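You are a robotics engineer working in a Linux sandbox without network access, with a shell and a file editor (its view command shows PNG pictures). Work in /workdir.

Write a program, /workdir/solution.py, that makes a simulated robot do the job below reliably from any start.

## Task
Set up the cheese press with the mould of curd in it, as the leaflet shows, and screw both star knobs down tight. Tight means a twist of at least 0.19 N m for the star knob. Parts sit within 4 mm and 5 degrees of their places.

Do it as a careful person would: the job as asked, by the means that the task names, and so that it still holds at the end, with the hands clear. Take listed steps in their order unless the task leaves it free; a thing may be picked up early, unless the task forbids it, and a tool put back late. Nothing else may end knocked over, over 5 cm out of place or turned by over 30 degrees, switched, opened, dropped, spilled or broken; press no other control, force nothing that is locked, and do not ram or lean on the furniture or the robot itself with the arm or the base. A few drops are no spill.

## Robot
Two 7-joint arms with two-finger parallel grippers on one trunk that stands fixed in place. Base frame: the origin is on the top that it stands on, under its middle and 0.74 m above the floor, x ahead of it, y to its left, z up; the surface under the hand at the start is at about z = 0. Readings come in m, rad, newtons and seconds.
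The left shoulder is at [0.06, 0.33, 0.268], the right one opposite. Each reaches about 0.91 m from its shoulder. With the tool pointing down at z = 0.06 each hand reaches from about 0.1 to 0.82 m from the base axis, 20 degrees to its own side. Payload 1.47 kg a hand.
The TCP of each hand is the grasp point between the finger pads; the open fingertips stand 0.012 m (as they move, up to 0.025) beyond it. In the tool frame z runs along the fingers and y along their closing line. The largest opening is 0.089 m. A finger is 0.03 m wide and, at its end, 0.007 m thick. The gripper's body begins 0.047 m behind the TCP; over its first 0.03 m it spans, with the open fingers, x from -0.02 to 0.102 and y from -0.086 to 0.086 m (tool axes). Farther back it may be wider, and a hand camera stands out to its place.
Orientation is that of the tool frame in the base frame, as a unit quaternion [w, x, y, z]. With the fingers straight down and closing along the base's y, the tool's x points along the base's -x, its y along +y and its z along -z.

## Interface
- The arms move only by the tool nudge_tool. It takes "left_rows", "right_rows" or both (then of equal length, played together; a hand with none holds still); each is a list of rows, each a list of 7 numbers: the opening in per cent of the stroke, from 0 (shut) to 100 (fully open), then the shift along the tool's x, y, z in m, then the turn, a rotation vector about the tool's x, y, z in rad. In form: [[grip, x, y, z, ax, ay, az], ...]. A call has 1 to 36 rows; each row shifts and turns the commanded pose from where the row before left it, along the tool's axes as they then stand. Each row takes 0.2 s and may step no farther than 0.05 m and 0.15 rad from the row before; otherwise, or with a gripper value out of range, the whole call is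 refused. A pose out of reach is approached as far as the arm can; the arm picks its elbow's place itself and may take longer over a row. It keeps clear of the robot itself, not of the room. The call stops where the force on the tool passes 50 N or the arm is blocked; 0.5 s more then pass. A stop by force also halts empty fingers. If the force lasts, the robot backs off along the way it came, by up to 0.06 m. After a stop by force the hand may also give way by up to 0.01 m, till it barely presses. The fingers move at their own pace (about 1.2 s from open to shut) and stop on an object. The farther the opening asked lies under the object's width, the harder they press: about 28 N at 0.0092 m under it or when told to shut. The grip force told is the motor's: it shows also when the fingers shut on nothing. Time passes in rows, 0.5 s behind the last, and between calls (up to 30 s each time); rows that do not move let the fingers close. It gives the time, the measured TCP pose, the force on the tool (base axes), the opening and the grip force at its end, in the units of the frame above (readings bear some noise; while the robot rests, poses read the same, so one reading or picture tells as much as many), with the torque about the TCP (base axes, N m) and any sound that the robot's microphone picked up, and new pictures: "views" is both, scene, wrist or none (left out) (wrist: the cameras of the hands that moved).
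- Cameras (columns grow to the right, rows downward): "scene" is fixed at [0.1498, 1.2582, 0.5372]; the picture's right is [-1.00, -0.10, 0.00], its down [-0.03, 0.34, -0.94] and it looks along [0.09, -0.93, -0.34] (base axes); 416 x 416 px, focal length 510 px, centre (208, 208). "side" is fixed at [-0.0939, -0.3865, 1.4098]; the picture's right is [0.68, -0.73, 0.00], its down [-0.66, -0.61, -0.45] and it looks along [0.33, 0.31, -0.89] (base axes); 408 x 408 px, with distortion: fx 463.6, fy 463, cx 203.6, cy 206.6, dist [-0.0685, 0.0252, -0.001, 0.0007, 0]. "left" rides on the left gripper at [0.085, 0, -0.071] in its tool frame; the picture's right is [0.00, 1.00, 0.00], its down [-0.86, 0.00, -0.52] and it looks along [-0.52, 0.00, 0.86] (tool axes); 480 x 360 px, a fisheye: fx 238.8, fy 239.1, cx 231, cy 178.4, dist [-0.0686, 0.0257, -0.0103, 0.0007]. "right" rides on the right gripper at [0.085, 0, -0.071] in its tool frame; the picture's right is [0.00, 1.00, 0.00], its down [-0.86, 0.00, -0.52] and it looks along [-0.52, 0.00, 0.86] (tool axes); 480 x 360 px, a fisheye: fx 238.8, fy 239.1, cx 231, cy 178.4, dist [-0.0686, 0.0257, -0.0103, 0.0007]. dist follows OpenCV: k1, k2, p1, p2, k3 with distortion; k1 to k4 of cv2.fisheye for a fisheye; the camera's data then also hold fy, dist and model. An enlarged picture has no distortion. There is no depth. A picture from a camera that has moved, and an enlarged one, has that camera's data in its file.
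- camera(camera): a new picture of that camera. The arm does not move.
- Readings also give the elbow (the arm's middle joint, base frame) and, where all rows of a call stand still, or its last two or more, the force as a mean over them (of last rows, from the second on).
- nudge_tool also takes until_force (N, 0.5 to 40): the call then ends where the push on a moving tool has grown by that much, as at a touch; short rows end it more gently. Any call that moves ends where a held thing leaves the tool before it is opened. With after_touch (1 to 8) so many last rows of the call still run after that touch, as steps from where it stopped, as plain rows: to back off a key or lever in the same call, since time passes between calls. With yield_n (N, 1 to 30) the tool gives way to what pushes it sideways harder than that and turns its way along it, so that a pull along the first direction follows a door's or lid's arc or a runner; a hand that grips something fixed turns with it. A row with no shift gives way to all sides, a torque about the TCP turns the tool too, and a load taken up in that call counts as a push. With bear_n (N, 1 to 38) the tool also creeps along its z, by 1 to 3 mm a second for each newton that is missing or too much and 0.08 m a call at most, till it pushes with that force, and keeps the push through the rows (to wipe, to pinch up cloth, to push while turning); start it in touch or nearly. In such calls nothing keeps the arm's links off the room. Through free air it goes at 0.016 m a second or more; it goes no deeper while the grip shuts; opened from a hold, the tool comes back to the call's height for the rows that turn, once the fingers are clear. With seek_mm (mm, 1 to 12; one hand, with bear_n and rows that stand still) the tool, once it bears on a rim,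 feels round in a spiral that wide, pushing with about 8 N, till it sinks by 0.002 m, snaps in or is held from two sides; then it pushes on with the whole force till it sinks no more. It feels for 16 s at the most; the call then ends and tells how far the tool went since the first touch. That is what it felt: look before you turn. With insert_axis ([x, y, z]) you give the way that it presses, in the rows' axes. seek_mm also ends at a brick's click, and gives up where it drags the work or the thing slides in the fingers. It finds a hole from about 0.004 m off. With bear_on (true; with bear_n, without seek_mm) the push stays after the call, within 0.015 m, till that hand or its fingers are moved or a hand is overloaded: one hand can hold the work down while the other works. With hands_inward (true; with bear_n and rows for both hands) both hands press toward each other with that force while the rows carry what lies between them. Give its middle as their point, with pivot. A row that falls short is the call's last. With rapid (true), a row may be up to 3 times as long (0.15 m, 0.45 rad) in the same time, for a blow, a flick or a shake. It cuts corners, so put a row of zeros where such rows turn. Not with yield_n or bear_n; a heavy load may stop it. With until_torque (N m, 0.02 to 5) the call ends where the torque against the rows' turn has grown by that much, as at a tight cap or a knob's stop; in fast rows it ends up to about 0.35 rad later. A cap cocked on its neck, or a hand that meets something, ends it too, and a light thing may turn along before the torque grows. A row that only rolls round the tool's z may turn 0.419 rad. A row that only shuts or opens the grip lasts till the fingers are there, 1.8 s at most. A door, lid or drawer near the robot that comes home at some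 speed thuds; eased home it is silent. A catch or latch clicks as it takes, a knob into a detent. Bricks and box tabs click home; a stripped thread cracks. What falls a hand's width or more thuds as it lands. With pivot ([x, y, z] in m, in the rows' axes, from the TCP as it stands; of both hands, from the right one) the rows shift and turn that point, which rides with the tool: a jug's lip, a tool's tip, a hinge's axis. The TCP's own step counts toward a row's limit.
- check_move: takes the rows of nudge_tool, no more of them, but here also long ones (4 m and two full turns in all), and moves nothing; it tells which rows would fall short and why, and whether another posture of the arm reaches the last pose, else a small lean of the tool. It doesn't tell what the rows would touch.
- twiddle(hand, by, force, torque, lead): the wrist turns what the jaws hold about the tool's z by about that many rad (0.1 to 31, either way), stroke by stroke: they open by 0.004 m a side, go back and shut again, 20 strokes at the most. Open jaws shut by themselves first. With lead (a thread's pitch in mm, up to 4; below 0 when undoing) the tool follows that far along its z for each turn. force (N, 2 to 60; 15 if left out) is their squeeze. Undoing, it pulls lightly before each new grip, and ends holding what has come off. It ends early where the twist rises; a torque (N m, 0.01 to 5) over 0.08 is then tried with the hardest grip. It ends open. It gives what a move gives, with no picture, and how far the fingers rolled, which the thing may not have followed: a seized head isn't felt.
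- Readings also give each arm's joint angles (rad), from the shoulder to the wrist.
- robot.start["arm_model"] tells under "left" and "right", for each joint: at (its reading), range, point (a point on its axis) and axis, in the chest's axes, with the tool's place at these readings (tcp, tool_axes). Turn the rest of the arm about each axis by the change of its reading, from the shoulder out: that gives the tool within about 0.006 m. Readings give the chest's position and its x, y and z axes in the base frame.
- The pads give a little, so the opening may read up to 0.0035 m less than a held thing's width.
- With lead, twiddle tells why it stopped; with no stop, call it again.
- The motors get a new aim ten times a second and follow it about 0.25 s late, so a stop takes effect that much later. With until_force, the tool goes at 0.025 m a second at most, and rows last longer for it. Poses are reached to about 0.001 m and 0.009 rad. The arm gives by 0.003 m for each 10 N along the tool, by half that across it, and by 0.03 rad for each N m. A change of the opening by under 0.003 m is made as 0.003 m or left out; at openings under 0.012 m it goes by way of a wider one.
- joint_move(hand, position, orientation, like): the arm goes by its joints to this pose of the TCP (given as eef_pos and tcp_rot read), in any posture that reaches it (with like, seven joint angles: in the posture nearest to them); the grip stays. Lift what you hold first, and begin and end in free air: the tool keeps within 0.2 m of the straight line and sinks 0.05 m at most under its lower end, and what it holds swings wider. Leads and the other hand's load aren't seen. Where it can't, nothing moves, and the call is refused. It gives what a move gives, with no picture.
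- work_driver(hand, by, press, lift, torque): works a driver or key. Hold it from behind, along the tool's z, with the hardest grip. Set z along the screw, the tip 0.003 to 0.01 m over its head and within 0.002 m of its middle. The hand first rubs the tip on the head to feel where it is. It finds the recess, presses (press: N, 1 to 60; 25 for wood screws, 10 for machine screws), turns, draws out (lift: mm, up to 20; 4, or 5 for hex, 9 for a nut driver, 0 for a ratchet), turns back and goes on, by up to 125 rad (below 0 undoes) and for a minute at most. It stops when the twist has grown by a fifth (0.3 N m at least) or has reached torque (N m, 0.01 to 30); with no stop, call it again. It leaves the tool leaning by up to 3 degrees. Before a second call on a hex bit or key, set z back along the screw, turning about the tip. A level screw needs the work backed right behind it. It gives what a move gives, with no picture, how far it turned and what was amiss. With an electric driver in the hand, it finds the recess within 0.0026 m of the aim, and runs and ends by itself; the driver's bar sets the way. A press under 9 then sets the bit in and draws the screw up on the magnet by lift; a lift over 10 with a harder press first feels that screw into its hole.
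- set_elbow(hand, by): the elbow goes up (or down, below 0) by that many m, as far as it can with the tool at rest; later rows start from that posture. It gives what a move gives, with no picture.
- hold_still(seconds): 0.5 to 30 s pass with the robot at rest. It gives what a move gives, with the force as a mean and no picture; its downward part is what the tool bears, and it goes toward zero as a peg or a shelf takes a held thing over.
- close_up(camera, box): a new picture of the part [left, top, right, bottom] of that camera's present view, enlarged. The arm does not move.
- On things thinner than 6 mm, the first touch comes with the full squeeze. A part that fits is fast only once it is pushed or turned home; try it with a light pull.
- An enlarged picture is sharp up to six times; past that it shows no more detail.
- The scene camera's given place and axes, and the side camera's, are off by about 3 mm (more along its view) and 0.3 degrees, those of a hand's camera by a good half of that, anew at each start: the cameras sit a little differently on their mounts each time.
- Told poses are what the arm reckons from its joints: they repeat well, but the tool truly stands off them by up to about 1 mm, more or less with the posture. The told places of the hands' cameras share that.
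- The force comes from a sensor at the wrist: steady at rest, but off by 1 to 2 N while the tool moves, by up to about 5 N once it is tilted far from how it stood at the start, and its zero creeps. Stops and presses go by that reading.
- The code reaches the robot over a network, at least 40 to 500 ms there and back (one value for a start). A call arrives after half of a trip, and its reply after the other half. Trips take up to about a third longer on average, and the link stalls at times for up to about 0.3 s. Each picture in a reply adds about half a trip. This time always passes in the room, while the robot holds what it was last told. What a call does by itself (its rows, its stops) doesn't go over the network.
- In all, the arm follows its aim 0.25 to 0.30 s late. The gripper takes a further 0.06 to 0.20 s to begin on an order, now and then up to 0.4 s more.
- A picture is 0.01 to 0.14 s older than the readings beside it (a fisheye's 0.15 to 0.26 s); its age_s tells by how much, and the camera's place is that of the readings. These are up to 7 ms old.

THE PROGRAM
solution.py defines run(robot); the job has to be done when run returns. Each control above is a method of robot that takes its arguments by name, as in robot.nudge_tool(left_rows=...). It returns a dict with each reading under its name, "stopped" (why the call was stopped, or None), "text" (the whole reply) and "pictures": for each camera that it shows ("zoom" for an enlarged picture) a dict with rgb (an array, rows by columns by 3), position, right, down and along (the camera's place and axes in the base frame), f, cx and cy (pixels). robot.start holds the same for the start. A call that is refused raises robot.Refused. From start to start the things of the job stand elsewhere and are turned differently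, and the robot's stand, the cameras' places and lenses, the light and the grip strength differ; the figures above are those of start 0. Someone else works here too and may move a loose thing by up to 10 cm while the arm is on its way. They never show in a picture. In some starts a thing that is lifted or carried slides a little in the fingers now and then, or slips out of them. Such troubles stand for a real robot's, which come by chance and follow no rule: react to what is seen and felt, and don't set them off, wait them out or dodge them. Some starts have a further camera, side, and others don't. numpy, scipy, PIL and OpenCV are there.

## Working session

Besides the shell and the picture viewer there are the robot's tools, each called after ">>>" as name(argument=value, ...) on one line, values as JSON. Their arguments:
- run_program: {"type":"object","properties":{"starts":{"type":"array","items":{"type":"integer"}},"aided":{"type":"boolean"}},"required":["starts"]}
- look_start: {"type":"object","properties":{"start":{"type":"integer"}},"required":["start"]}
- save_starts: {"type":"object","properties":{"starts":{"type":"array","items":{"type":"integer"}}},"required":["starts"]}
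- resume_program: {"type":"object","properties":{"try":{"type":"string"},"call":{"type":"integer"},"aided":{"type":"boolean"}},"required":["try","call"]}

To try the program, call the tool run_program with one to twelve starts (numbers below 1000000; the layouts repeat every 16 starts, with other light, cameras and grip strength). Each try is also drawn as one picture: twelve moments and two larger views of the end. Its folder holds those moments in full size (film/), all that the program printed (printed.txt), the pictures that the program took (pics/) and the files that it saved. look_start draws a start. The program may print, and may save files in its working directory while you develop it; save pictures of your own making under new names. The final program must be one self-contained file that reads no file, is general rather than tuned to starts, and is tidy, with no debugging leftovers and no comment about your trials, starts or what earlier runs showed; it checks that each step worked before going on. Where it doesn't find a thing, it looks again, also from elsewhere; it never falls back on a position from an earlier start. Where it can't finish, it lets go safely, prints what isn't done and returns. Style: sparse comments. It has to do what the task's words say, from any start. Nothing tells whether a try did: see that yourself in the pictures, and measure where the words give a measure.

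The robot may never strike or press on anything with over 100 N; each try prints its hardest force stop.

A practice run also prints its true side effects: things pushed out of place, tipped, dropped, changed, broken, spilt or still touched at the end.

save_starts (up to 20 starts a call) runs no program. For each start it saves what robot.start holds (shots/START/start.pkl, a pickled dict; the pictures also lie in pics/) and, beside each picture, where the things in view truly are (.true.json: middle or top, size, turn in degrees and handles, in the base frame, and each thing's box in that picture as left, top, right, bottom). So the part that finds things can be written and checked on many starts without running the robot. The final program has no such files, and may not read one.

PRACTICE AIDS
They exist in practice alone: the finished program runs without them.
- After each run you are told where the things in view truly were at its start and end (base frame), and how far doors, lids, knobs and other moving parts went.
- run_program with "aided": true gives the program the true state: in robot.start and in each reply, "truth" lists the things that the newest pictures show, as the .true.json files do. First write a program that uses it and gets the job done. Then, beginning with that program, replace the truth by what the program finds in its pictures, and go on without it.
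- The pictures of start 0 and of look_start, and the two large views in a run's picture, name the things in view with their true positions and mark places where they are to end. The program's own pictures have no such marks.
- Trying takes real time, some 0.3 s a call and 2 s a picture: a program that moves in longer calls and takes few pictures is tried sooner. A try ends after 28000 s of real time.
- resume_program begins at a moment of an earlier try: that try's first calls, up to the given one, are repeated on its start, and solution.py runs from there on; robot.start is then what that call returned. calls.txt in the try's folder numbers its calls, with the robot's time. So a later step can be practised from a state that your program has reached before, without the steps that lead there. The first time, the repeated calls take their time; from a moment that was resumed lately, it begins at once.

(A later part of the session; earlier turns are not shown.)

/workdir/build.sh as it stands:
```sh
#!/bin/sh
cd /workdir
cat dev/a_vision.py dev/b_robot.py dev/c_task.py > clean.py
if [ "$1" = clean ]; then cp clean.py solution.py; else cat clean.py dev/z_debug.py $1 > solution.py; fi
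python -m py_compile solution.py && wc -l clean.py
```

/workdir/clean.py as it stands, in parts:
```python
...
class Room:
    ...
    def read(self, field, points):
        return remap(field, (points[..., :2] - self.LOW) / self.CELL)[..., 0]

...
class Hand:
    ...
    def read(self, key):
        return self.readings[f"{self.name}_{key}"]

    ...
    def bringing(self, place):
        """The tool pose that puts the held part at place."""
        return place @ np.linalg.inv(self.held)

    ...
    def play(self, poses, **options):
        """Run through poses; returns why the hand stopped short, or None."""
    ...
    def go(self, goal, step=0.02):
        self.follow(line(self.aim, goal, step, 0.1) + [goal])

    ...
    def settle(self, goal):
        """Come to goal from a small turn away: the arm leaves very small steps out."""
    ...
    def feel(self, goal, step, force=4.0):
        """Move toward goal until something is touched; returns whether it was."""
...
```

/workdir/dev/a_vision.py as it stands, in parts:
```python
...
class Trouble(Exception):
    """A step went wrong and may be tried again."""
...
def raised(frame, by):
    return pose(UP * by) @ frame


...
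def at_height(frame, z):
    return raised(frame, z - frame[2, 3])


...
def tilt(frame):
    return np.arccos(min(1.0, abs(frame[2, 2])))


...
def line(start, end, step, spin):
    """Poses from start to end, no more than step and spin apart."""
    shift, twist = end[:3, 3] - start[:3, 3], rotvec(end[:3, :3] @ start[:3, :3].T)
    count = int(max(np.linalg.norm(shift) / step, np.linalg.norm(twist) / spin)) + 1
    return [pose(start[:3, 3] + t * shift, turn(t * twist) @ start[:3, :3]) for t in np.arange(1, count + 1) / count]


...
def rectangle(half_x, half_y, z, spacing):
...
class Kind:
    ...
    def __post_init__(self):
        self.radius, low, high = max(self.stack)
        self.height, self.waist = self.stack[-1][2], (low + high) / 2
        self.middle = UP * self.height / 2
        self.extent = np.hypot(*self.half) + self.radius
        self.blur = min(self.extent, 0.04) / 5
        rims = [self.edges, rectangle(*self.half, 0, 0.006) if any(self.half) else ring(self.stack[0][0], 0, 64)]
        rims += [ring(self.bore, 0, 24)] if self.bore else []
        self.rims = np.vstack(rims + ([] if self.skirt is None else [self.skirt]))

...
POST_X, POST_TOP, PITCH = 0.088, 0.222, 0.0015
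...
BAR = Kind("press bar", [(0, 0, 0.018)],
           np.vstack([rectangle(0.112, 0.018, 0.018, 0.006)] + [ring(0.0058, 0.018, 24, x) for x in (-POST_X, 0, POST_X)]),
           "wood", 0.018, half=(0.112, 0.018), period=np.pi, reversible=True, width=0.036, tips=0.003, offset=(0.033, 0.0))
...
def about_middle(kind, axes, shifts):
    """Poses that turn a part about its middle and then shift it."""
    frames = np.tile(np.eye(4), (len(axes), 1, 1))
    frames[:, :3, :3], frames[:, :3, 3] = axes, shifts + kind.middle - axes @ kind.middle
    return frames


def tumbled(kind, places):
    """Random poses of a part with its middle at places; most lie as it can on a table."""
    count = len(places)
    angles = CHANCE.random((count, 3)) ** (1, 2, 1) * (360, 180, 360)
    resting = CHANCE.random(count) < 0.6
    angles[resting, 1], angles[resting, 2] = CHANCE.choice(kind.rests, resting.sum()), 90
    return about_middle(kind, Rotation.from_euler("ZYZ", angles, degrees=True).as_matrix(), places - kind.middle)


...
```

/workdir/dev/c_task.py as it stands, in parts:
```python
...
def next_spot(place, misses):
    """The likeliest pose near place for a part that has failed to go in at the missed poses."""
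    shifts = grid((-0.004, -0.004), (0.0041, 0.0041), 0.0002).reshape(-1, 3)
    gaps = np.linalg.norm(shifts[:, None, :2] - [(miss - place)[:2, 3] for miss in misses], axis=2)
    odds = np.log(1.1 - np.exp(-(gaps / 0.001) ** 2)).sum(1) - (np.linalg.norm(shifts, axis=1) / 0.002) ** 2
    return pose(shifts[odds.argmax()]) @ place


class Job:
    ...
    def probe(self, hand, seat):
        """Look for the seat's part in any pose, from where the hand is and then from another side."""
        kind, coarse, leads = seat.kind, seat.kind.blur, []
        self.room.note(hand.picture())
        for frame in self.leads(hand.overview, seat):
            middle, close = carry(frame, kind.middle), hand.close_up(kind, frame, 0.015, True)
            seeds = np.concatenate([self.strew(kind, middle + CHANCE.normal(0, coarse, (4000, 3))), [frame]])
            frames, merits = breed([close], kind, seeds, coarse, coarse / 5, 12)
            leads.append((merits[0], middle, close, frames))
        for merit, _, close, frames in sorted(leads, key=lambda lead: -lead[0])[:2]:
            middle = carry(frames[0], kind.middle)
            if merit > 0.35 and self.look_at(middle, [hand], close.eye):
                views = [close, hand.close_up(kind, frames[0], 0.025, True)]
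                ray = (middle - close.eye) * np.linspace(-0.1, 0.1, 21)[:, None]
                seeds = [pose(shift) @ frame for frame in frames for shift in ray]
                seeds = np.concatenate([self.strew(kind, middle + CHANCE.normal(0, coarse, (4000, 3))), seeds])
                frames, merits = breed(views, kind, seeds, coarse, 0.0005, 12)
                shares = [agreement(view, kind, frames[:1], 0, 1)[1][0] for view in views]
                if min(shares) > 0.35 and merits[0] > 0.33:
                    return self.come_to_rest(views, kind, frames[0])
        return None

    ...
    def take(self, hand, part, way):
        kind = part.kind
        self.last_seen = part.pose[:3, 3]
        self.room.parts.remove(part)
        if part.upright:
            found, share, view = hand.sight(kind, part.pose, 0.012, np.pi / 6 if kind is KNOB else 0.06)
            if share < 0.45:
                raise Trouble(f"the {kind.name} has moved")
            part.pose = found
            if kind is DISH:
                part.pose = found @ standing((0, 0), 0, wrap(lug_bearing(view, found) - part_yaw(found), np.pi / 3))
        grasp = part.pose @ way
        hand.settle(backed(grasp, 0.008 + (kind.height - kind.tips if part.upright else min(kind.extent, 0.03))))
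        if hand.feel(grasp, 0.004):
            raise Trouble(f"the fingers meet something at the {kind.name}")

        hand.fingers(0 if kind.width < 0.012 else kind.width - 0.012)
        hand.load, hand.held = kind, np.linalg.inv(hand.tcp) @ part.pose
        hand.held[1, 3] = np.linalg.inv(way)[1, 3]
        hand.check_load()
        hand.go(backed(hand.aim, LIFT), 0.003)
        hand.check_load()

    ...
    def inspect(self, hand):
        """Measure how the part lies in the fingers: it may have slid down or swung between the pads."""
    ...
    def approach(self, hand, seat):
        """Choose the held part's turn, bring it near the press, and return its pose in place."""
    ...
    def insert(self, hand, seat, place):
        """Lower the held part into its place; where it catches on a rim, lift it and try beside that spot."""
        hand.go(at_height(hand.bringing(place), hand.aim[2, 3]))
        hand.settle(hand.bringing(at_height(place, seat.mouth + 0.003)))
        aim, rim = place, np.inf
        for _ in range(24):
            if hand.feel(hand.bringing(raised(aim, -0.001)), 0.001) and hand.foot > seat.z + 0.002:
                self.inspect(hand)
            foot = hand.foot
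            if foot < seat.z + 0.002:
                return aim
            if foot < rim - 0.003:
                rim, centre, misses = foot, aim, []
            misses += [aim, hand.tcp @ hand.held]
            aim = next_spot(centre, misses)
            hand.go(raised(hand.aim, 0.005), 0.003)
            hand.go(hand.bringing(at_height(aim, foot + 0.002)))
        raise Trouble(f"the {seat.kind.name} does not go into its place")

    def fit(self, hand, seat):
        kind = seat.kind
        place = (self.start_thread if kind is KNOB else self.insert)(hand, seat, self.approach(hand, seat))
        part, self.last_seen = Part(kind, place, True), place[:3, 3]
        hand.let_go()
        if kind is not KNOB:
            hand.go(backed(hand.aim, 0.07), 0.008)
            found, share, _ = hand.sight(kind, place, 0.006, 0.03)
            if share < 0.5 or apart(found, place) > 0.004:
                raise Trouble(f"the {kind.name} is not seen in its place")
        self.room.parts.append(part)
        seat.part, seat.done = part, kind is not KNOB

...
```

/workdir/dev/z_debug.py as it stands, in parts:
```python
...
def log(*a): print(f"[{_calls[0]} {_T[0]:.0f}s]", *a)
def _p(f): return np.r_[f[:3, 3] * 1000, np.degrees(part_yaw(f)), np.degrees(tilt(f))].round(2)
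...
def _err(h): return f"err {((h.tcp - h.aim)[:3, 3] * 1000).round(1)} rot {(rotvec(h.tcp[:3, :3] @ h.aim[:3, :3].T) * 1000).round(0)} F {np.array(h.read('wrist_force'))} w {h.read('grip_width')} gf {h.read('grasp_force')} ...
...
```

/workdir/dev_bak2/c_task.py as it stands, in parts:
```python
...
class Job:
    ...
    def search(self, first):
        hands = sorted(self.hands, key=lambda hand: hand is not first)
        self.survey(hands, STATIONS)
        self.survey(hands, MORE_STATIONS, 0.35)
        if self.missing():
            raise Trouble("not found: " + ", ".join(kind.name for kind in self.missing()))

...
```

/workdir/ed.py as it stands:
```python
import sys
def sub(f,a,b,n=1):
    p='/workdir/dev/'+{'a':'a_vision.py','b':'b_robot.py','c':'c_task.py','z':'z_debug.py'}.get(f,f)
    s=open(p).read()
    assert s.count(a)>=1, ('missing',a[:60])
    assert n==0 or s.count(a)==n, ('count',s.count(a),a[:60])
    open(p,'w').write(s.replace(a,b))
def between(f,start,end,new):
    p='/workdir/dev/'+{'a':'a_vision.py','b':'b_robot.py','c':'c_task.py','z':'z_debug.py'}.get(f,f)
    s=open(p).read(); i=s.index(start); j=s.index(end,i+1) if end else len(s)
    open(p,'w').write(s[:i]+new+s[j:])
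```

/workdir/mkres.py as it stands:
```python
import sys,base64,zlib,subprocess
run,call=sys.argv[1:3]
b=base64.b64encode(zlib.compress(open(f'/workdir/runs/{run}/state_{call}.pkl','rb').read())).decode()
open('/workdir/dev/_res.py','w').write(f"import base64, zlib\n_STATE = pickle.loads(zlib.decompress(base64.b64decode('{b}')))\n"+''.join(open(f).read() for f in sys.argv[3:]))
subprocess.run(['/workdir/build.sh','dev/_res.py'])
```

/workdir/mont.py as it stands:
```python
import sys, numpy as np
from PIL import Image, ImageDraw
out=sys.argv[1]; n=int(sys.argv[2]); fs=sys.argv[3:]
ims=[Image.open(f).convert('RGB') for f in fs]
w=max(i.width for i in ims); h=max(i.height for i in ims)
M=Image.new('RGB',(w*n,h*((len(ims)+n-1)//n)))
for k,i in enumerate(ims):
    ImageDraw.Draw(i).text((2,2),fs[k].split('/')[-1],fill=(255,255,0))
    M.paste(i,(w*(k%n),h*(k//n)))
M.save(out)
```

View /tmp/m.png

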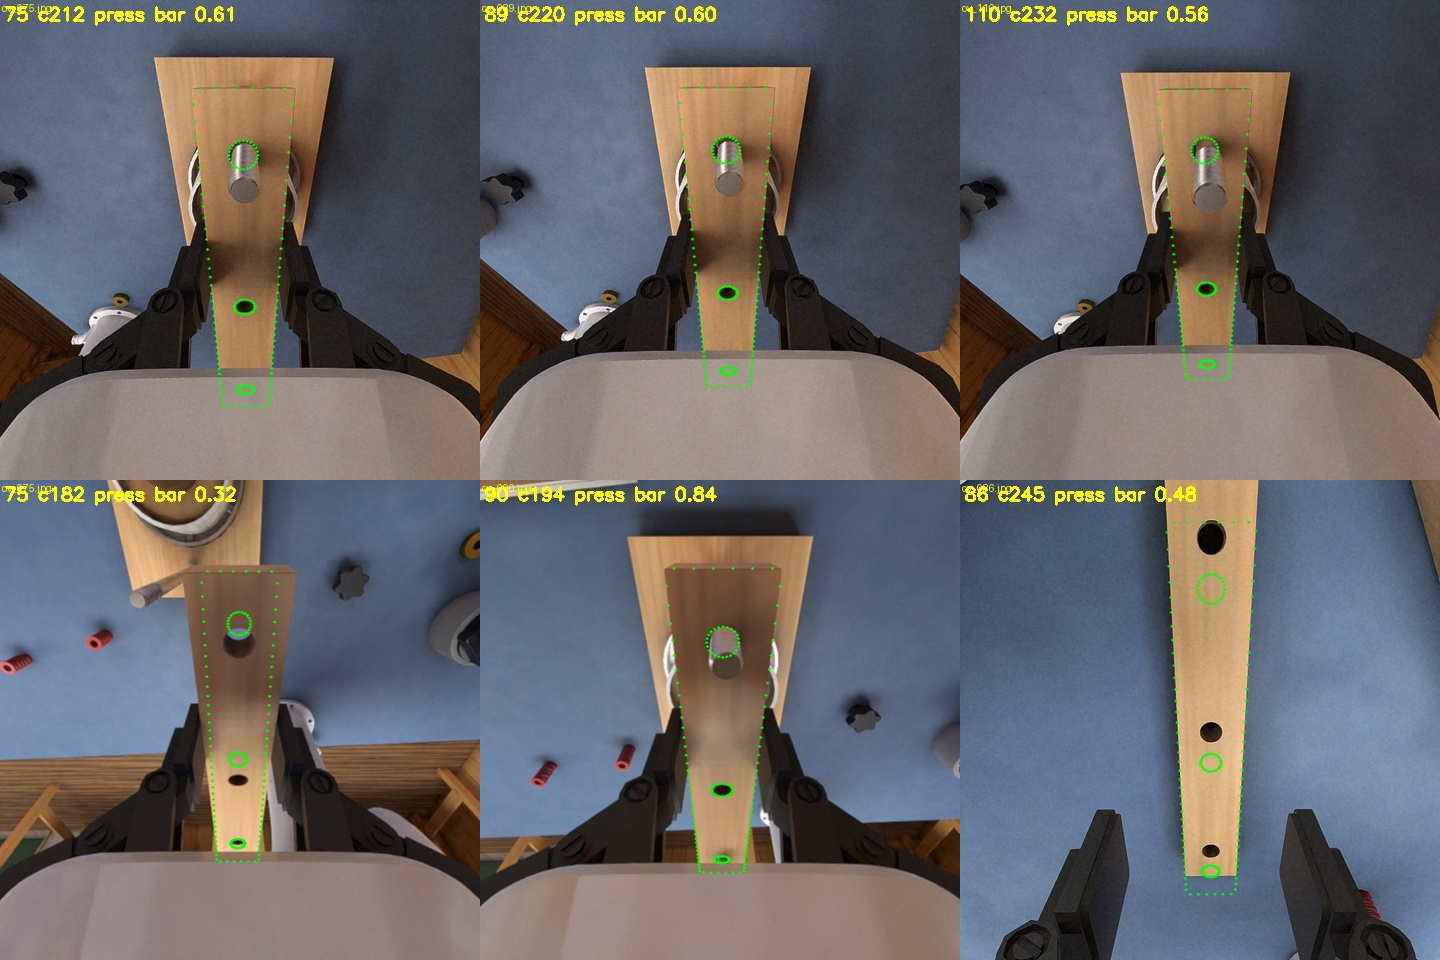

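```bash
cd /workdir && grep "TOOK.*bar" runs/040_start14[36]/log.txt | cut -c1-160; ls runs/040_start143/state* runs/040_start146/state* | tr '\n' ' '; for r in runs/03[4678]*/log.txt runs/040*/log.txt; do awk -v r=$r '/TOOK.*press bar/{n=0;f=1} f&&/feel True foot/{n++; s=s" "$7} /FITTED press bar/{print r,n,s; exit}' $r; done | cut -c1-150
```

```text
runs/040_start143/log.txt:[175 265s] TOOK left press bar lean 0 held [-32.9113  -0.      27.7111] q [-0.695 -0.457  1.025  2.923  0.742  0.595  0.398]
runs/040_start146/log.txt:[196 324s] TOOK right press bar lean 0 held [-33.1006  -0.      26.6481] q [-0.593  0.161  1.653  2.681 -0.347  0.497 -0.269]
runs/040_start143/state_107.pkl runs/040_start143/state_116.pkl runs/040_start143/state_128.pkl runs/040_start143/state_155.pkl runs/040_start143/state_165.pkl runs/040_start143/state_175.pkl runs/040_start143/state_280.pkl runs/040_start143/state_289.pkl runs/040_start143/state_304.pkl runs/040_start143/state_315.pkl runs/040_start143/state_329.pkl runs/040_start143/state_356.pkl runs/040_start143/state_367.pkl runs/040_start143/state_379.pkl runs/040_start143/state_390.pkl runs/040_start143/state_402.pkl runs/040_start143/state_45.pkl runs/040_start143/state_454.pkl runs/040_start143/state_473.pkl runs/040_start143/state_529.pkl runs/040_start143/state_74.pkl runs/040_start143/state_88.pkl runs/040_start143/state_96.pkl runs/040_start146/state_124.pkl runs/040_start146/state_138.pkl runs/040_start146/state_152.pkl runs/040_start146/state_162.pkl runs/040_start146/state_177.pkl runs/040_start146/state_188.pkl runs/040_start146/state_196.pkl runs/040_start146/state_250.pkl runs/040_start146/state_267.pkl runs/040_start146/state_279.pkl runs/040_start146/state_303.pkl runs/040_start146/state_315.pkl runs/040_start146/state_333.pkl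 runs/040_start146/state_340.pkl runs/040_start146/state_372.pkl runs/040_start146/state_385.pkl runs/040_start146/state_411.pkl runs/040_start146/state_421.pkl runs/040_start146/state_433.pkl runs/040_start146/state_486.pkl runs/040_start146/state_49.pkl runs/040_start146/state_498.pkl runs/040_start146/state_553.pkl runs/040_start146/state_82.pkl runs/040_start146/state_92.pkl runs/034_start103/log.txt 0 
runs/034_start104/log.txt 2  -84.01 -85.12
runs/034_start105/log.txt 0 
runs/036_start106/log.txt 2  -85.36 -87.45
runs/036_start107/log.txt 1  60.39
runs/036_start108/log.txt 1  352.34
runs/036_start109/log.txt 0 
runs/036_start110/log.txt 1  97.
runs/037_start111/log.txt 0 
runs/037_start112/log.txt 1  19.42
runs/037_start113/log.txt 3  17.93 18.99 18.95
runs/037_start114/log.txt 2  -50.77 -52.25
runs/037_start115/log.txt 0 
runs/038_start116/log.txt 1  -99.32
runs/038_start117/log.txt 1  41.05
runs/038_start118/log.txt 0 
runs/038_start119/log.txt 0 
runs/038_start130/log.txt 0 
runs/040_start120/log.txt 0 
runs/040_start121/log.txt 0 
runs/040_start122/log.txt 1  -85.89
runs/040_start123/log.txt 0  329.98 60.04 59.04 61.67 59.18 61.54 60.88 57.91 56.77 57.97 58.43 59.82 57.18 56.07 58.77 55.41 60.17 55.96 60.17 58.89 
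runs/040_start124/log.txt 0 
runs/040_start125/log.txt 0  541.01
runs/040_start126/log.txt 0 
runs/040_start128/log.txt 1  19.82
runs/040_start129/log.txt 0 
runs/040_start131/log.txt 0 
runs/040_start143/log.txt 24  147.65 148.97 149.66 149.7 149.65 149.8 149.85 149.34 149.79 148.53 149.66 149.78 149.85 150.01 149.63 149.78 148.35 149
runs/040_start146/log.txt 10  -51.98 -51.44 -50.8 -50.49 -51.67 -51.93 -52.22 -51.57 -52. -50.94
```

```bash
cd /workdir && cat > dev/y1.py <<'E'

def _run(self):
    hand = next(h for h in self.hands if h.load); seat = self.seats[4]
    place = self.approach(hand, seat)
    hand.go(at_height(hand.bringing(place), hand.aim[2, 3]))
    hand.settle(hand.bringing(at_height(place, seat.mouth + 0.003)))
    top = hand.aim
    for name, opt in (("plain12", dict(until_force=12)), ("yield2", dict(until_force=12, yield_n=2)), ("yield1", dict(until_force=12, yield_n=1))):
        if hand.feel(hand.bringing(at_height(place, seat.mouth - 0.008)), 0.001): log("### missed")
        s = hand.play(line(hand.aim, hand.bringing(raised(place, -0.001)), 0.002, 0.05), **opt)
        log("###", name, s, _p(hand.tcp @ hand.held), _err(hand), hand.read("torque")); log(hand.readings["text"][:500])
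        self.inspect(hand); log("###", _p(hand.tcp @ hand.held))
        hand.play(line(hand.aim, hand.bringing(at_height(place, seat.mouth + 0.01)), 0.003, 0.05))
        self.inspect(hand)
        hand.settle(hand.bringing(at_height(place, seat.mouth + 0.003)))
Job.run = _run
E
python mkres.py 040_start143 175 dev/y1.py
```

```text
1645 clean.py
```

>>> resume_program(try="040_start143", call=175)

```text
start 143: the program ran to its end; ended at 347 s after 37 calls; force stops 0; side effects: w press bar is still touched; picture: runs/041_start143/film.png
truly, at the start (base frame, m): press base middle [0.419, 0.149, 0.111], turned 132.0 degrees; whey dish middle [0.606, 0.282, 0.012], turned -163.0 degrees; curd mould middle [0.307, -0.037, 0.037], turned -163.0 degrees; follower disc middle [0.278, 0.429, 0.019], turned -177.0 degrees; pusher block middle [0.098, 0.204, 0.032], turned -170.0 degrees; press bar middle [0.298, 0.268, 0.009], turned -136.0 degrees; press spring middle [0.496, 0.52, 0.018], turned 126.0 degrees; thrust washer middle [0.104, -0.051, 0.005], turned -20.0 degrees; press spring middle [0.412, 0.391, 0.018], turned -159.0 degrees; thrust washer middle [0.281, -0.194, 0.005], turned -8.0 degrees; star knob middle [0.194, 0.089, 0.014], turned -178.0 degrees; star knob middle [0.151, -0.108, 0.014], turned 140.0 degrees
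truly, at the end (base frame, m): press base middle [0.419, 0.149, 0.111], turned 132.0 degrees; whey dish middle [0.419, 0.149, 0.042], turned 132.0 degrees; curd mould middle [0.418, 0.149, 0.071], turned -152.0 degrees; follower disc middle [0.419, 0.149, 0.103], turned 150.0 degrees; pusher block middle [0.419, 0.149, 0.129], turned -99.0 degrees; press bar middle [0.419, 0.15, 0.234], turned 132.0 degrees; press spring middle [0.496, 0.52, 0.018], turned 126.0 degrees; thrust washer middle [0.104, -0.051, 0.005], turned -20.0 degrees; press spring middle [0.412, 0.391, 0.018], turned -159.0 degrees; thrust washer middle [0.281, -0.194, 0.005], turned -8.0 degrees; star knob middle [0.194, 0.089, 0.014], turned -178.0 degrees; star knob middle [0.151, -0.108, 0.014], turned 140.0 degrees; leaflet middle [0.795, 0.165, 0.133], turned -133.0 degrees
[189 289s] ### plain12 None [419.86 148.81 150.58 -48.2    0.12] err [ 0.4 -0.3  1.5] rot [ 2.  1. -3.] F [-0.7  0.1  3.7] w 0.036
[190 289s] ### [419.8  148.9  150.46 -48.18   0.17]
[197 312s] ### yield2 None [419.4  149.39 150.24 -48.22   0.15] err [-0.2  0.3  1.3] rot [ 1. -2. -3.] F [ 0.2 -0.1  4.3] w 0.036 
[198 312s] ### [419.49 149.39 150.25 -48.21   0.14]
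[204 332s] ### yield1 None [419.22 148.84 150.36 -47.94   0.42] err [-0.1 -0.3  1.2] rot [7. 1. 2.] F [-0.2  1.1  3.5] w 0.036 gf 
[205 332s] ### [419.32 148.83 150.2  -47.94   0.44]
```

```bash
cd /workdir && python mkres.py 040_start146 196 dev/y1.py
```

```text
1645 clean.py
```

>>> resume_program(try="040_start146", call=196)

```text
start 146: the program ran to its end; ended at 412 s after 39 calls; force stops 0; side effects: w press bar is still touched; picture: runs/042_start146/film.png
truly, at the start (base frame, m): press base middle [0.417, -0.051, 0.111], turned 73.0 degrees; whey dish middle [0.32, 0.232, 0.012], turned -112.0 degrees; curd mould middle [0.5, -0.297, 0.037], turned 37.0 degrees; follower disc middle [0.29, 0.466, 0.019], turned 102.0 degrees; pusher block middle [0.286, -0.426, 0.032], turned 86.0 degrees; press bar middle [0.215, -0.051, 0.009], turned -86.0 degrees; press spring middle [0.423, 0.359, 0.018], turned -121.0 degrees; thrust washer middle [0.106, -0.253, 0.005], turned -69.0 degrees; press spring middle [0.208, 0.26, 0.018], turned 177.0 degrees; thrust washer middle [0.197, -0.358, 0.005], turned 25.0 degrees; star knob middle [0.114, 0.013, 0.014], turned 58.0 degrees; star knob middle [0.343, -0.266, 0.014], turned 160.0 degrees; leaflet middle [0.619, 0.333, 0.133], turned -84.0 degrees
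truly, at the end (base frame, m): press base middle [0.417, -0.051, 0.111], turned 73.0 degrees; whey dish middle [0.418, -0.052, 0.042], turned -168.0 degrees; curd mould middle [0.417, -0.051, 0.071], turned 108.0 degrees; follower disc middle [0.418, -0.052, 0.103], turned 26.0 degrees; pusher block middle [0.418, -0.052, 0.129], turned 144.0 degrees; press bar middle [0.417, -0.052, 0.234], turned -106.0 degrees; press spring middle [0.423, 0.359, 0.018], turned -121.0 degrees; thrust washer middle [0.106, -0.253, 0.005], turned -69.0 degrees; press spring middle [0.208, 0.26, 0.018], turned 177.0 degrees; thrust washer middle [0.197, -0.358, 0.005], turned 25.0 degrees; star knob middle [0.114, 0.013, 0.014], turned 58.0 degrees; star knob middle [0.343, -0.266, 0.014], turned 160.0 degrees; leaflet middle [0.619, 0.333, 0.133], turned -84.0 degrees
[211 351s] ### plain12 None [417.65 -51.24 149.95  73.02   0.19] err [0.7 0.1 0.8] rot [-3.  1. -2.] F [-1.  -0.4  3. ] w 0.036 gf
[212 351s] ### [417.63 -51.25 149.91  73.     0.42]
[217 372s] ### yield2 None [417.37 -51.46 150.05  73.15   0.97] err [0.4 0.3 0.5] rot [-17.   4.   1.] F [-0.7  0.   2.7] w 0.036 
[218 372s] ### [417.31 -51.76 150.87  73.12   2.87]
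[227 397s] ### yield1 None [417.29 -50.76 149.57  72.8    0.2 ] err [0.4 0.6 0.5] rot [-3.  2. -5.] F [-1.5 -1.4  3.1] w 0.036 gf 
[228 397s] ### [417.31 -50.69 149.6   72.8    0.17]
```

```bash
cd /workdir && python - <<'E'
from ed import *
between('c','        aim, rim = place, np.inf\n','    def fit(self','''        stages = [(POST_TOP - 0.008, 4), (seat.z - 0.001, 12)] if seat.mouth == POST_TOP else [(seat.z - 0.001, 4)]
        aim, rim = place, np.inf
        for _ in range(24):
            caught = any(hand.feel(hand.bringing(at_height(aim, z)), 0.001, force) for z, force in stages if z < hand.foot)
            if caught and hand.foot > seat.z + 0.002:
                self.inspect(hand)
            if hand.foot < seat.z + 0.002:
                return aim
            level = hand.foot + (seat.kind is BAR) * POST_X * np.sin(tilt(hand.tcp @ hand.held))
            if level < rim - 0.003:
                rim, centre, misses = level, aim, []
            misses += [aim, hand.tcp @ hand.held]
            aim = next_spot(centre, misses)
            if tilt(hand.bringing(aim)) > 0.25:
                break
            hand.go(raised(hand.aim, 0.005), 0.003)
            hand.go(hand.bringing(at_height(aim, level + 0.002)))
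        raise Trouble(f"the {seat.kind.name} does not go into its place")

''')
sub('c','''            if share < 0.45:
                raise Trouble(f"the {kind.name} has moved")''','''            if share < (0.8 if kind is BAR else 0.45):
                raise Trouble(f"the {kind.name} has moved")''')
E
./build.sh; grep "^\[2[012][0-9] .*breed" runs/040_start123/log.txt | cut -c1-200; cd runs/040_start123;  python ../../mont.py /tmp/m.png 2 ov_07{3,4,5,6,7,8}.jpg
```

```text
1649 clean.py
[217 357s] breed 73 press bar 1 [0.7  0.69 0.45 0.44] [1.0] [183.01 137.34  -5.4  -81.2   10.25] axis [-0.17 -0.05  0.98] 1.2s
[218 357s] breed 74 press bar 1 [0.7  0.69 0.67 0.49] [0.99] [180.88 138.34  -6.41 -81.09   5.84] axis [-0.09 -0.05  0.99] 0.6s
[219 357s] breed 75 press bar 1 [0.75 0.45 0.45 0.41] [0.7] [162.67 165.68  90.21  89.34  85.99] axis [-0.99 -0.08 -0.07] 0.6s
[220 357s] breed 76 press bar 1 [0.48 0.43 0.4  0.39] [0.83] [-151.35  150.89   82.58  -21.99   42.23] axis [-0.67  0.01  0.74] 0.6s
[223 363s] breed 77 press bar 2 [0.37 0.36 0.35 0.34] [0.48, 0.81] [175.62 167.77  22.28  97.2    6.51] axis [-0.04  0.11 -0.99] 1.2s
[223 363s] breed 78 press bar 2 [0.13] [0.05, 0.15] [180.53 160.12  36.   100.45   0.  ] axis [-0. -0.  1.] 0.5s
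```

View /tmp/m.png

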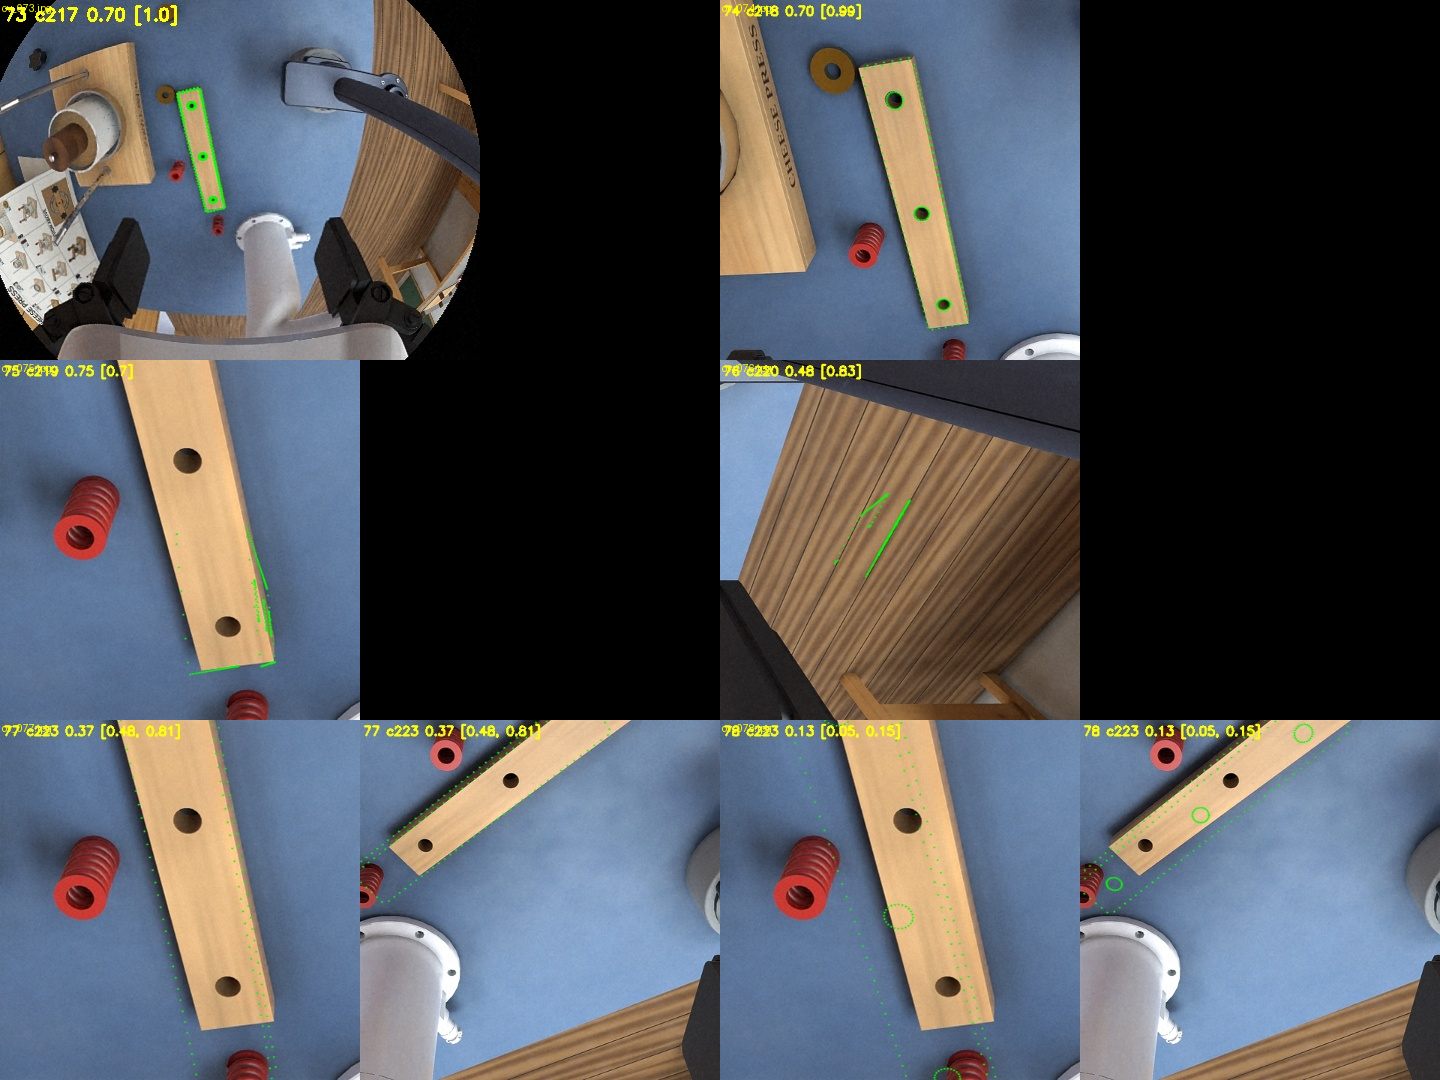

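```bash
cd /workdir && cat > /tmp/h.py <<'E'
import glob,re,numpy as np
for f in sorted(glob.glob('/workdir/runs/0[234]*/log.txt')):
    if int(f.split('/')[-2][:3])<28: continue
    cur=[]
    for l in open(f):
        m=re.search(r'breed \d+ (.*?) (\d) \[(.*?)\] \[(.*?)\] \[(.*?)\]',l)
        if m: cur.append((m[1],int(m[2]),float(m[3].split()[0]),[float(x) for x in m[4].split(',')],np.array(m[5].split(),float)))
        if 'HUNTED' in l and cur:
            p=np.array(re.search(r'HUNTED .*? \[(.*?)\]',l)[1].split(),float)
            print(f.split('/')[-2],cur[0][0][-8:],' | '.join(f"{'*' if np.linalg.norm(c[4][:2]-p[:2])<25 else ''}{c[1]}:{c[2]:.2f}/{min(c[3]):.2f}" for c in cur[1:])[-200:]); cur=[]
E
python /tmp/h.py
```

```text
030_start4 s spring 1:0.30/0.61 | *1:0.60/0.87 | 1:0.30/0.58 | 2:0.61/0.87 | *2:0.57/0.83
030_start4 er block *1:0.65/0.89 | *1:0.54/0.72 | 1:0.31/0.61 | *2:0.59/0.84 | *2:0.58/0.82
030_start4 tar knob 1:0.27/0.78 | *1:0.39/0.62 | 1:0.29/0.44 | *2:0.41/0.55 | *2:0.24/0.43
030_start4 tar knob 1:0.34/0.83 | 1:0.27/0.46 | *1:0.56/0.84 | *1:0.22/0.41 | 1:0.21/0.44 | 1:0.28/0.43 | 2:0.11/0.11 | *2:0.11/0.06 | *1:0.66/0.98 | *1:0.30/0.58 | 1:0.27/0.54 | 1:0.29/0.61 | *2:0.29/0.52 | *2:0.15/0.25
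030_start4 tar knob 1:0.25/0.47 | 1:0.30/0.47 | 1:0.21/0.39 | *2:0.17/0.16 | 1:0.56/0.97 | *1:0.38/0.51 | 1:0.26/0.50 | 1:0.30/0.45 | *2:0.29/0.42 | *2:0.13/0.21
030_start4 rd mould *1:0.79/0.99 | *2:0.78/0.95 | *2:0.78/0.95
030_start4 wer disc *1:0.73/0.77 | *2:0.60/0.70 | *2:0.54/0.44
030_start4 wer disc 1:0.44/0.66 | 1:0.36/0.44 | 2:0.29/0.23 | 2:0.20/0.28 | 1:0.44/0.75 | 1:0.18/0.55 | 1:0.14/0.29 | 2:0.11/0.23 | 1:0.46/0.80 | 1:0.47/0.57 | *1:0.58/0.77 | 1:0.16/0.40 | *2:0.59/0.74 | *2:0.04/0.23
030_start4 wer disc  *2:0.22/0.56 | 1:0.40/0.60 | 1:0.42/0.41 | *1:0.37/0.48 | 1:0.31/0.42 | 2:0.21/0.14 | *2:0.22/0.43 | 1:0.46/0.66 | 1:0.40/0.63 | *1:0.34/0.70 | 1:0.28/0.43 | 2:0.25/0.29 | *2:0.29/0.71 | *2:0.18/0.34
030_start4 t washer *1:0.80/1.00 | *2:0.71/0.94 | *2:0.69/0.99
030_start4 t washer *1:0.80/1.00 | 1:0.51/0.64 | *2:0.69/0.89 | *2:0.67/0.99
031_start5 s spring *1:0.63/0.80 | *1:0.59/0.70 | *2:0.58/0.65 | *2:0.55/0.70
031_start5 s spring 1:0.60/0.81 | *1:0.62/0.77 | 2:0.56/0.37 | 2:0.58/0.60 | *2:0.53/0.58
031_start5 s spring *1:0.54/0.76 | *2:0.54/0.60 | *2:0.50/0.53
032_start5 s spring 1:0.67/0.82 | *1:0.68/0.82 | *2:0.57/0.53 | *2:0.54/0.40
032_start5 s spring *1:0.54/0.73 | 2:0.57/0.67 | *2:0.56/0.70
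032_start5 er block  | 1:0.23/0.24 | 1:0.34/0.74 | 1:0.29/0.37 | 1:0.24/0.51 | 1:0.28/0.49 | 1:0.33/0.80 | 1:0.33/0.74 | 1:0.18/0.28 | 1:0.16/0.40 | 2:0.14/0.11 | *1:0.62/0.74 | *1:0.70/0.94 | *2:0.68/0.87 | *2:0.68/0.85
032_start5 tar knob *1:0.51/0.49 | *2:0.49/0.52 | *2:0.47/0.52
032_start5 wer disc  | 1:0.29/0.56 | 1:0.25/0.26 | 1:0.31/0.43 | 1:0.32/0.39 | 1:0.39/0.59 | 1:0.36/0.46 | 1:0.25/0.23 | 1:0.31/0.22 | 2:0.24/0.29 | 2:0.19/0.14 | *1:0.69/0.98 | *1:0.78/0.96 | *2:0.81/0.96 | *2:0.81/0.97
032_start5 wer disc *1:0.86/0.96 | *2:0.82/0.94 | *2:0.81/0.92
033_start7 tar knob *1:0.36/0.53 | *2:0.38/0.47 | *2:0.36/0.35
033_start7 rd mould *1:0.88/0.91 | *2:0.82/0.96 | *2:0.74/0.70
033_start7 tar knob *1:0.60/0.58 | *2:0.55/0.58 | *2:0.48/0.55
033_start7 tar knob *1:0.54/0.59 | *2:0.53/0.61 | *2:0.48/0.59
033_start7 tar knob  1:0.25/0.43 | 1:0.34/0.64 | 1:0.31/0.41 | 1:0.25/0.38 | 1:0.32/0.70 | *1:0.45/0.68 | *1:0.36/0.46 | *2:0.27/0.27 | 1:0.33/0.62 | 1:0.32/0.53 | 1:0.24/0.40 | *1:0.41/0.70 | *2:0.40/0.59 | *2:0.32/0.51
034_start104 s spring *1:0.87/1.00 | *2:0.74/0.97 | *2:0.60/0.73
034_start104 s spring *1:0.81/1.00 | *2:0.77/0.97 | *2:0.71/0.84
034_start105 t washer *1:0.76/0.99 | *2:0.71/0.97 | *2:0.69/0.94
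034_start105 t washer *1:0.79/0.84 | *2:0.77/0.99 | *2:0.73/0.97
034_start105 t washer *1:0.80/0.93 | *2:0.77/1.00 | *2:0.75/0.97
034_start105 t washer *1:0.77/1.00 | *2:0.78/0.99 | *2:0.71/0.96
034_start105 tar knob *1:0.55/0.74 | *2:0.53/0.77 | *2:0.53/0.79
036_start106 wer disc *1:0.59/0.82 | *2:0.69/0.92 | *2:0.32/0.32
036_start106 er block *1:0.76/0.97 | *2:0.74/0.94 | *2:0.74/0.94
036_start107 t washer *1:0.90/1.00 | 1:0.26/0.56 | *2:0.79/0.92 | *2:0.69/0.97
036_start108 wer disc *1:0.83/0.78 | *2:0.78/0.93 | *2:0.78/0.94
036_start109 tar knob *1:0.51/0.72 | *2:0.50/0.69 | *2:0.48/0.64
037_start112 hey dish *1:0.89/0.86 | *2:0.70/0.73 | *2:0.58/0.77
037_start113 ress bar *1:0.67/0.99 | 1:0.66/0.80 | 1:0.51/0.77 | *2:0.67/0.99 | *2:0.08/0.10
037_start113 s spring *1:0.86/1.00 | *2:0.79/1.00 | *2:0.78/1.00
037_start113 t washer *1:0.93/1.00 | *2:0.81/0.87 | *2:0.75/0.99
037_start115 er block *1:0.73/0.98 | *2:0.62/0.76 | *2:0.56/0.41
037_start115 ress bar *1:0.73/1.00 | 1:0.57/0.67 | *1:0.52/0.82 | *2:0.63/0.95 | *2:0.61/0.94
037_start115 ress bar *1:0.66/0.89 | 1:0.41/0.41 | 1:0.47/0.73 | *2:0.64/0.98 | *2:0.65/0.98
037_start115 s spring *1:0.88/0.99 | *2:0.71/0.85 | *2:0.69/0.89
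038_start117 wer disc *1:0.81/0.84 | *2:0.84/0.96 | *2:0.81/0.91
038_start117 s spring *1:0.65/0.79 | *1:0.57/0.66 | *2:0.57/0.72 | *2:0.50/0.61
038_start118 hey dish *1:0.84/0.86 | *2:0.75/0.76 | *2:0.73/0.83
038_start119 rd mould *1:0.87/0.76 | *2:0.85/0.98 | *2:0.83/0.96
038_start127 ress bar *1:0.75/1.00 | 1:0.51/0.73 | 1:0.53/0.97 | *2:0.70/0.93 | *2:0.68/0.93
038_start130 hey dish *1:0.79/0.83 | *2:0.63/0.53 | *2:0.64/0.79
039_start127 ress bar *1:0.72/0.91 | 1:0.64/0.74 | 1:0.57/0.85 | *2:0.68/0.80 | *2:0.67/0.93
039_start127 ress bar *1:0.71/1.00 | 1:0.49/0.81 | 1:0.47/0.81 | *2:0.70/0.99 | *2:0.70/1.00
039_start127 ress bar *1:0.70/1.00 | 1:0.58/0.91 | 1:0.50/0.77 | *2:0.69/0.99 | *2:0.69/0.99
039_start127 t washer *1:0.76/0.80 | *2:0.70/0.71 | *2:0.63/0.86
040_start120 tar knob *1:0.51/0.72 | *2:0.36/0.77 | *2:0.33/0.70
040_start120 hey dish *1:0.85/0.85 | *2:0.76/0.79 | *2:0.73/0.81
040_start121 rd mould *1:0.92/0.99 | *1:0.76/0.69 | *2:0.92/1.00 | *2:0.91/0.99
040_start121 s spring 1:0.59/0.67 | *2:0.58/0.71 | *2:0.60/0.72
040_start121 s spring *1:0.70/0.83 | 1:0.69/0.89 | 2:0.61/0.73 | *2:0.60/0.72
040_start121 s spring 1:0.68/0.87 | 1:0.61/0.77 | 2:0.59/0.65 | *2:0.60/0.76
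040_start122 wer disc *1:0.78/0.69 | *2:0.76/0.86 | *2:0.77/0.89
040_start123 ress bar 1:0.70/0.99 | *1:0.75/0.70 | 1:0.48/0.83 | *2:0.37/0.48 | *2:0.13/0.05
040_start129 wer disc *1:0.78/0.58 | *2:0.81/0.91 | *2:0.80/0.89
040_start129 s spring *1:0.85/0.99 | 1:0.67/0.97 | *2:0.79/0.99 | *2:0.78/0.96
040_start146 t washer *1:0.78/0.98 | *2:0.75/1.00 | *2:0.75/0.99
```

```bash
cd /workdir && python - <<'E'
from ed import *
sub('a','''rectangle(*self.half, 0, 0.006) if any(self.half) else ring''','''self.edges * (1, 1, 0, 1, 1, 1) if any(self.half) else ring''')
sub('a','''    return about_middle(kind, Rotation.from_euler("ZYZ", angles, degrees=True).as_matrix(), places - kind.middle)
''','''    frames = about_middle(kind, Rotation.from_euler("ZYZ", angles, degrees=True).as_matrix(), places - kind.middle)
    return frames[np.abs(frames[:, 2, 0]) * kind.half[0] < 0.07]
''')
sub('a','''most lie as it can on a table."""''','''most lie as it can on a table, and no bar stands on end."""''')
sub('c','if min(shares) > 0.35 and merits[0] > 0.33:','if min(shares) > 0.35 and merits[0] > max(0.33, 0.6 * merit):')
E
./build.sh; head -42 runs/040_start120/log.txt | grep "knob\|scan" | cut -c1-200; cd runs/040_start120;  python ../../mont.py /tmp/m.png 3 ov_01{1,2,3,4,5,6}.jpg
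```

```text
1650 clean.py
[15 17s] match 4 star knob 0.85 [ 199.93 -160.04    0.    -28.25    0.  ] d [-6.26 -3.31  0.  ]
[15 17s] scan right [ 143.7  -114.9   340.4    68.65    0.23] missing ['press base', 'curd mould', 'whey dish', 'follower disc', 'press spring', 'thrust washer', 'star knob']
[22 24s] scan right [382.3  -60.1  338.9   39.99   0.23] missing ['follower disc', 'press spring', 'thrust washer', 'star knob']
[26 30s] scan right [ 457.9  -290.3   338.7     5.5     0.32] missing ['follower disc', 'press spring', 'star knob']
[29 34s] scan right [ 294.6  -377.1   340.    -11.71    0.36] missing ['follower disc', 'press spring', 'star knob']
[36 46s] scan left [143.4  115.6  339.9  -68.65   0.26] missing ['star knob']
[39 50s] scan left [382.2   59.2  339.6  -40.24   0.32] missing ['star knob']
[42 53s] scan left [457.7  290.1  340.8   -5.73   0.36] missing ['star knob']
[45 56s] scan left [294.9  377.3  339.9   11.48   0.49] missing ['star knob']
[48 60s] scan left [ 52.7  100.3  339.2  -91.78   0.41] missing ['star knob']
[51 63s] scan left [224.3    9.   339.4  -62.93   0.26] missing ['star knob']
[54 66s] scan left [265.5  188.4  339.9  -34.19   0.26] missing ['star knob']
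[57 69s] scan left [457.5   -5.3  339.7  -40.13   0.26] missing ['star knob']
[60 72s] scan left [537.6  182.5  340.2  -17.14   0.11] missing ['star knob']
[63 75s] scan left [489.8  462.4  341.8   17.25   0.34] missing ['star knob']
[66 79s] scan left [215.5  525.5  340.6   51.44   0.26] missing ['star knob']
[71 92s] scan right [ 54.2  -98.7  341.7   91.46   0.11] missing ['star knob']
[74 95s] scan right [225.    -8.8  340.3   62.68   0.57] missing ['star knob']
[78 98s] match 12 star knob 0.43 [165.69  40.02   0.    13.32   0.  ] d [ 3.97 -3.7   0.  ]
[78 98s] scan right [ 266.2  -189.    339.5    34.19    0.23] missing ['star knob']
[81 102s] scan right [458.5    4.7  339.    39.73   0.36] missing ['star knob']
[84 105s] scan right [ 537.7  -184.2   338.7    16.91    0.16] missing ['star knob']
[87 108s] scan right [ 488.5  -463.8   338.8   -17.38    0.23] missing ['star knob']
[90 112s] scan right [ 214.8  -525.4   340.6   -51.7     0.11] missing ['star knob']
[95 125s] breed 13 star knob 1 [0.58 0.57 0.56 0.55] [0.92] [155.06  48.82   5.77 -42.78  30.76] axis [-0.48 -0.19  0.86] 1.7s
[96 125s] breed 14 star knob 1 [0.51 0.5  0.49 0.48] [0.72] [145.45  47.04   1.81  20.34   1.27] axis [0.   0.02 1.  ] 0.8s
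[99 130s] breed 15 star knob 2 [0.36 0.35 0.34 0.34] [0.77, 0.77] [147.95  48.27  -0.97  21.17   2.35] axis [-0.04  0.01  1.  ] 1.7s
[99 130s] breed 16 star knob 2 [0.33] [0.74, 0.7] [146.83  48.04   0.    20.82   0.  ] axis [0. 0. 1.] 0.6s
[99 130s] HUNTED star knob [146.83  48.04   0.    20.82   0.  ] axis [0. 0. 1.] seated False
```

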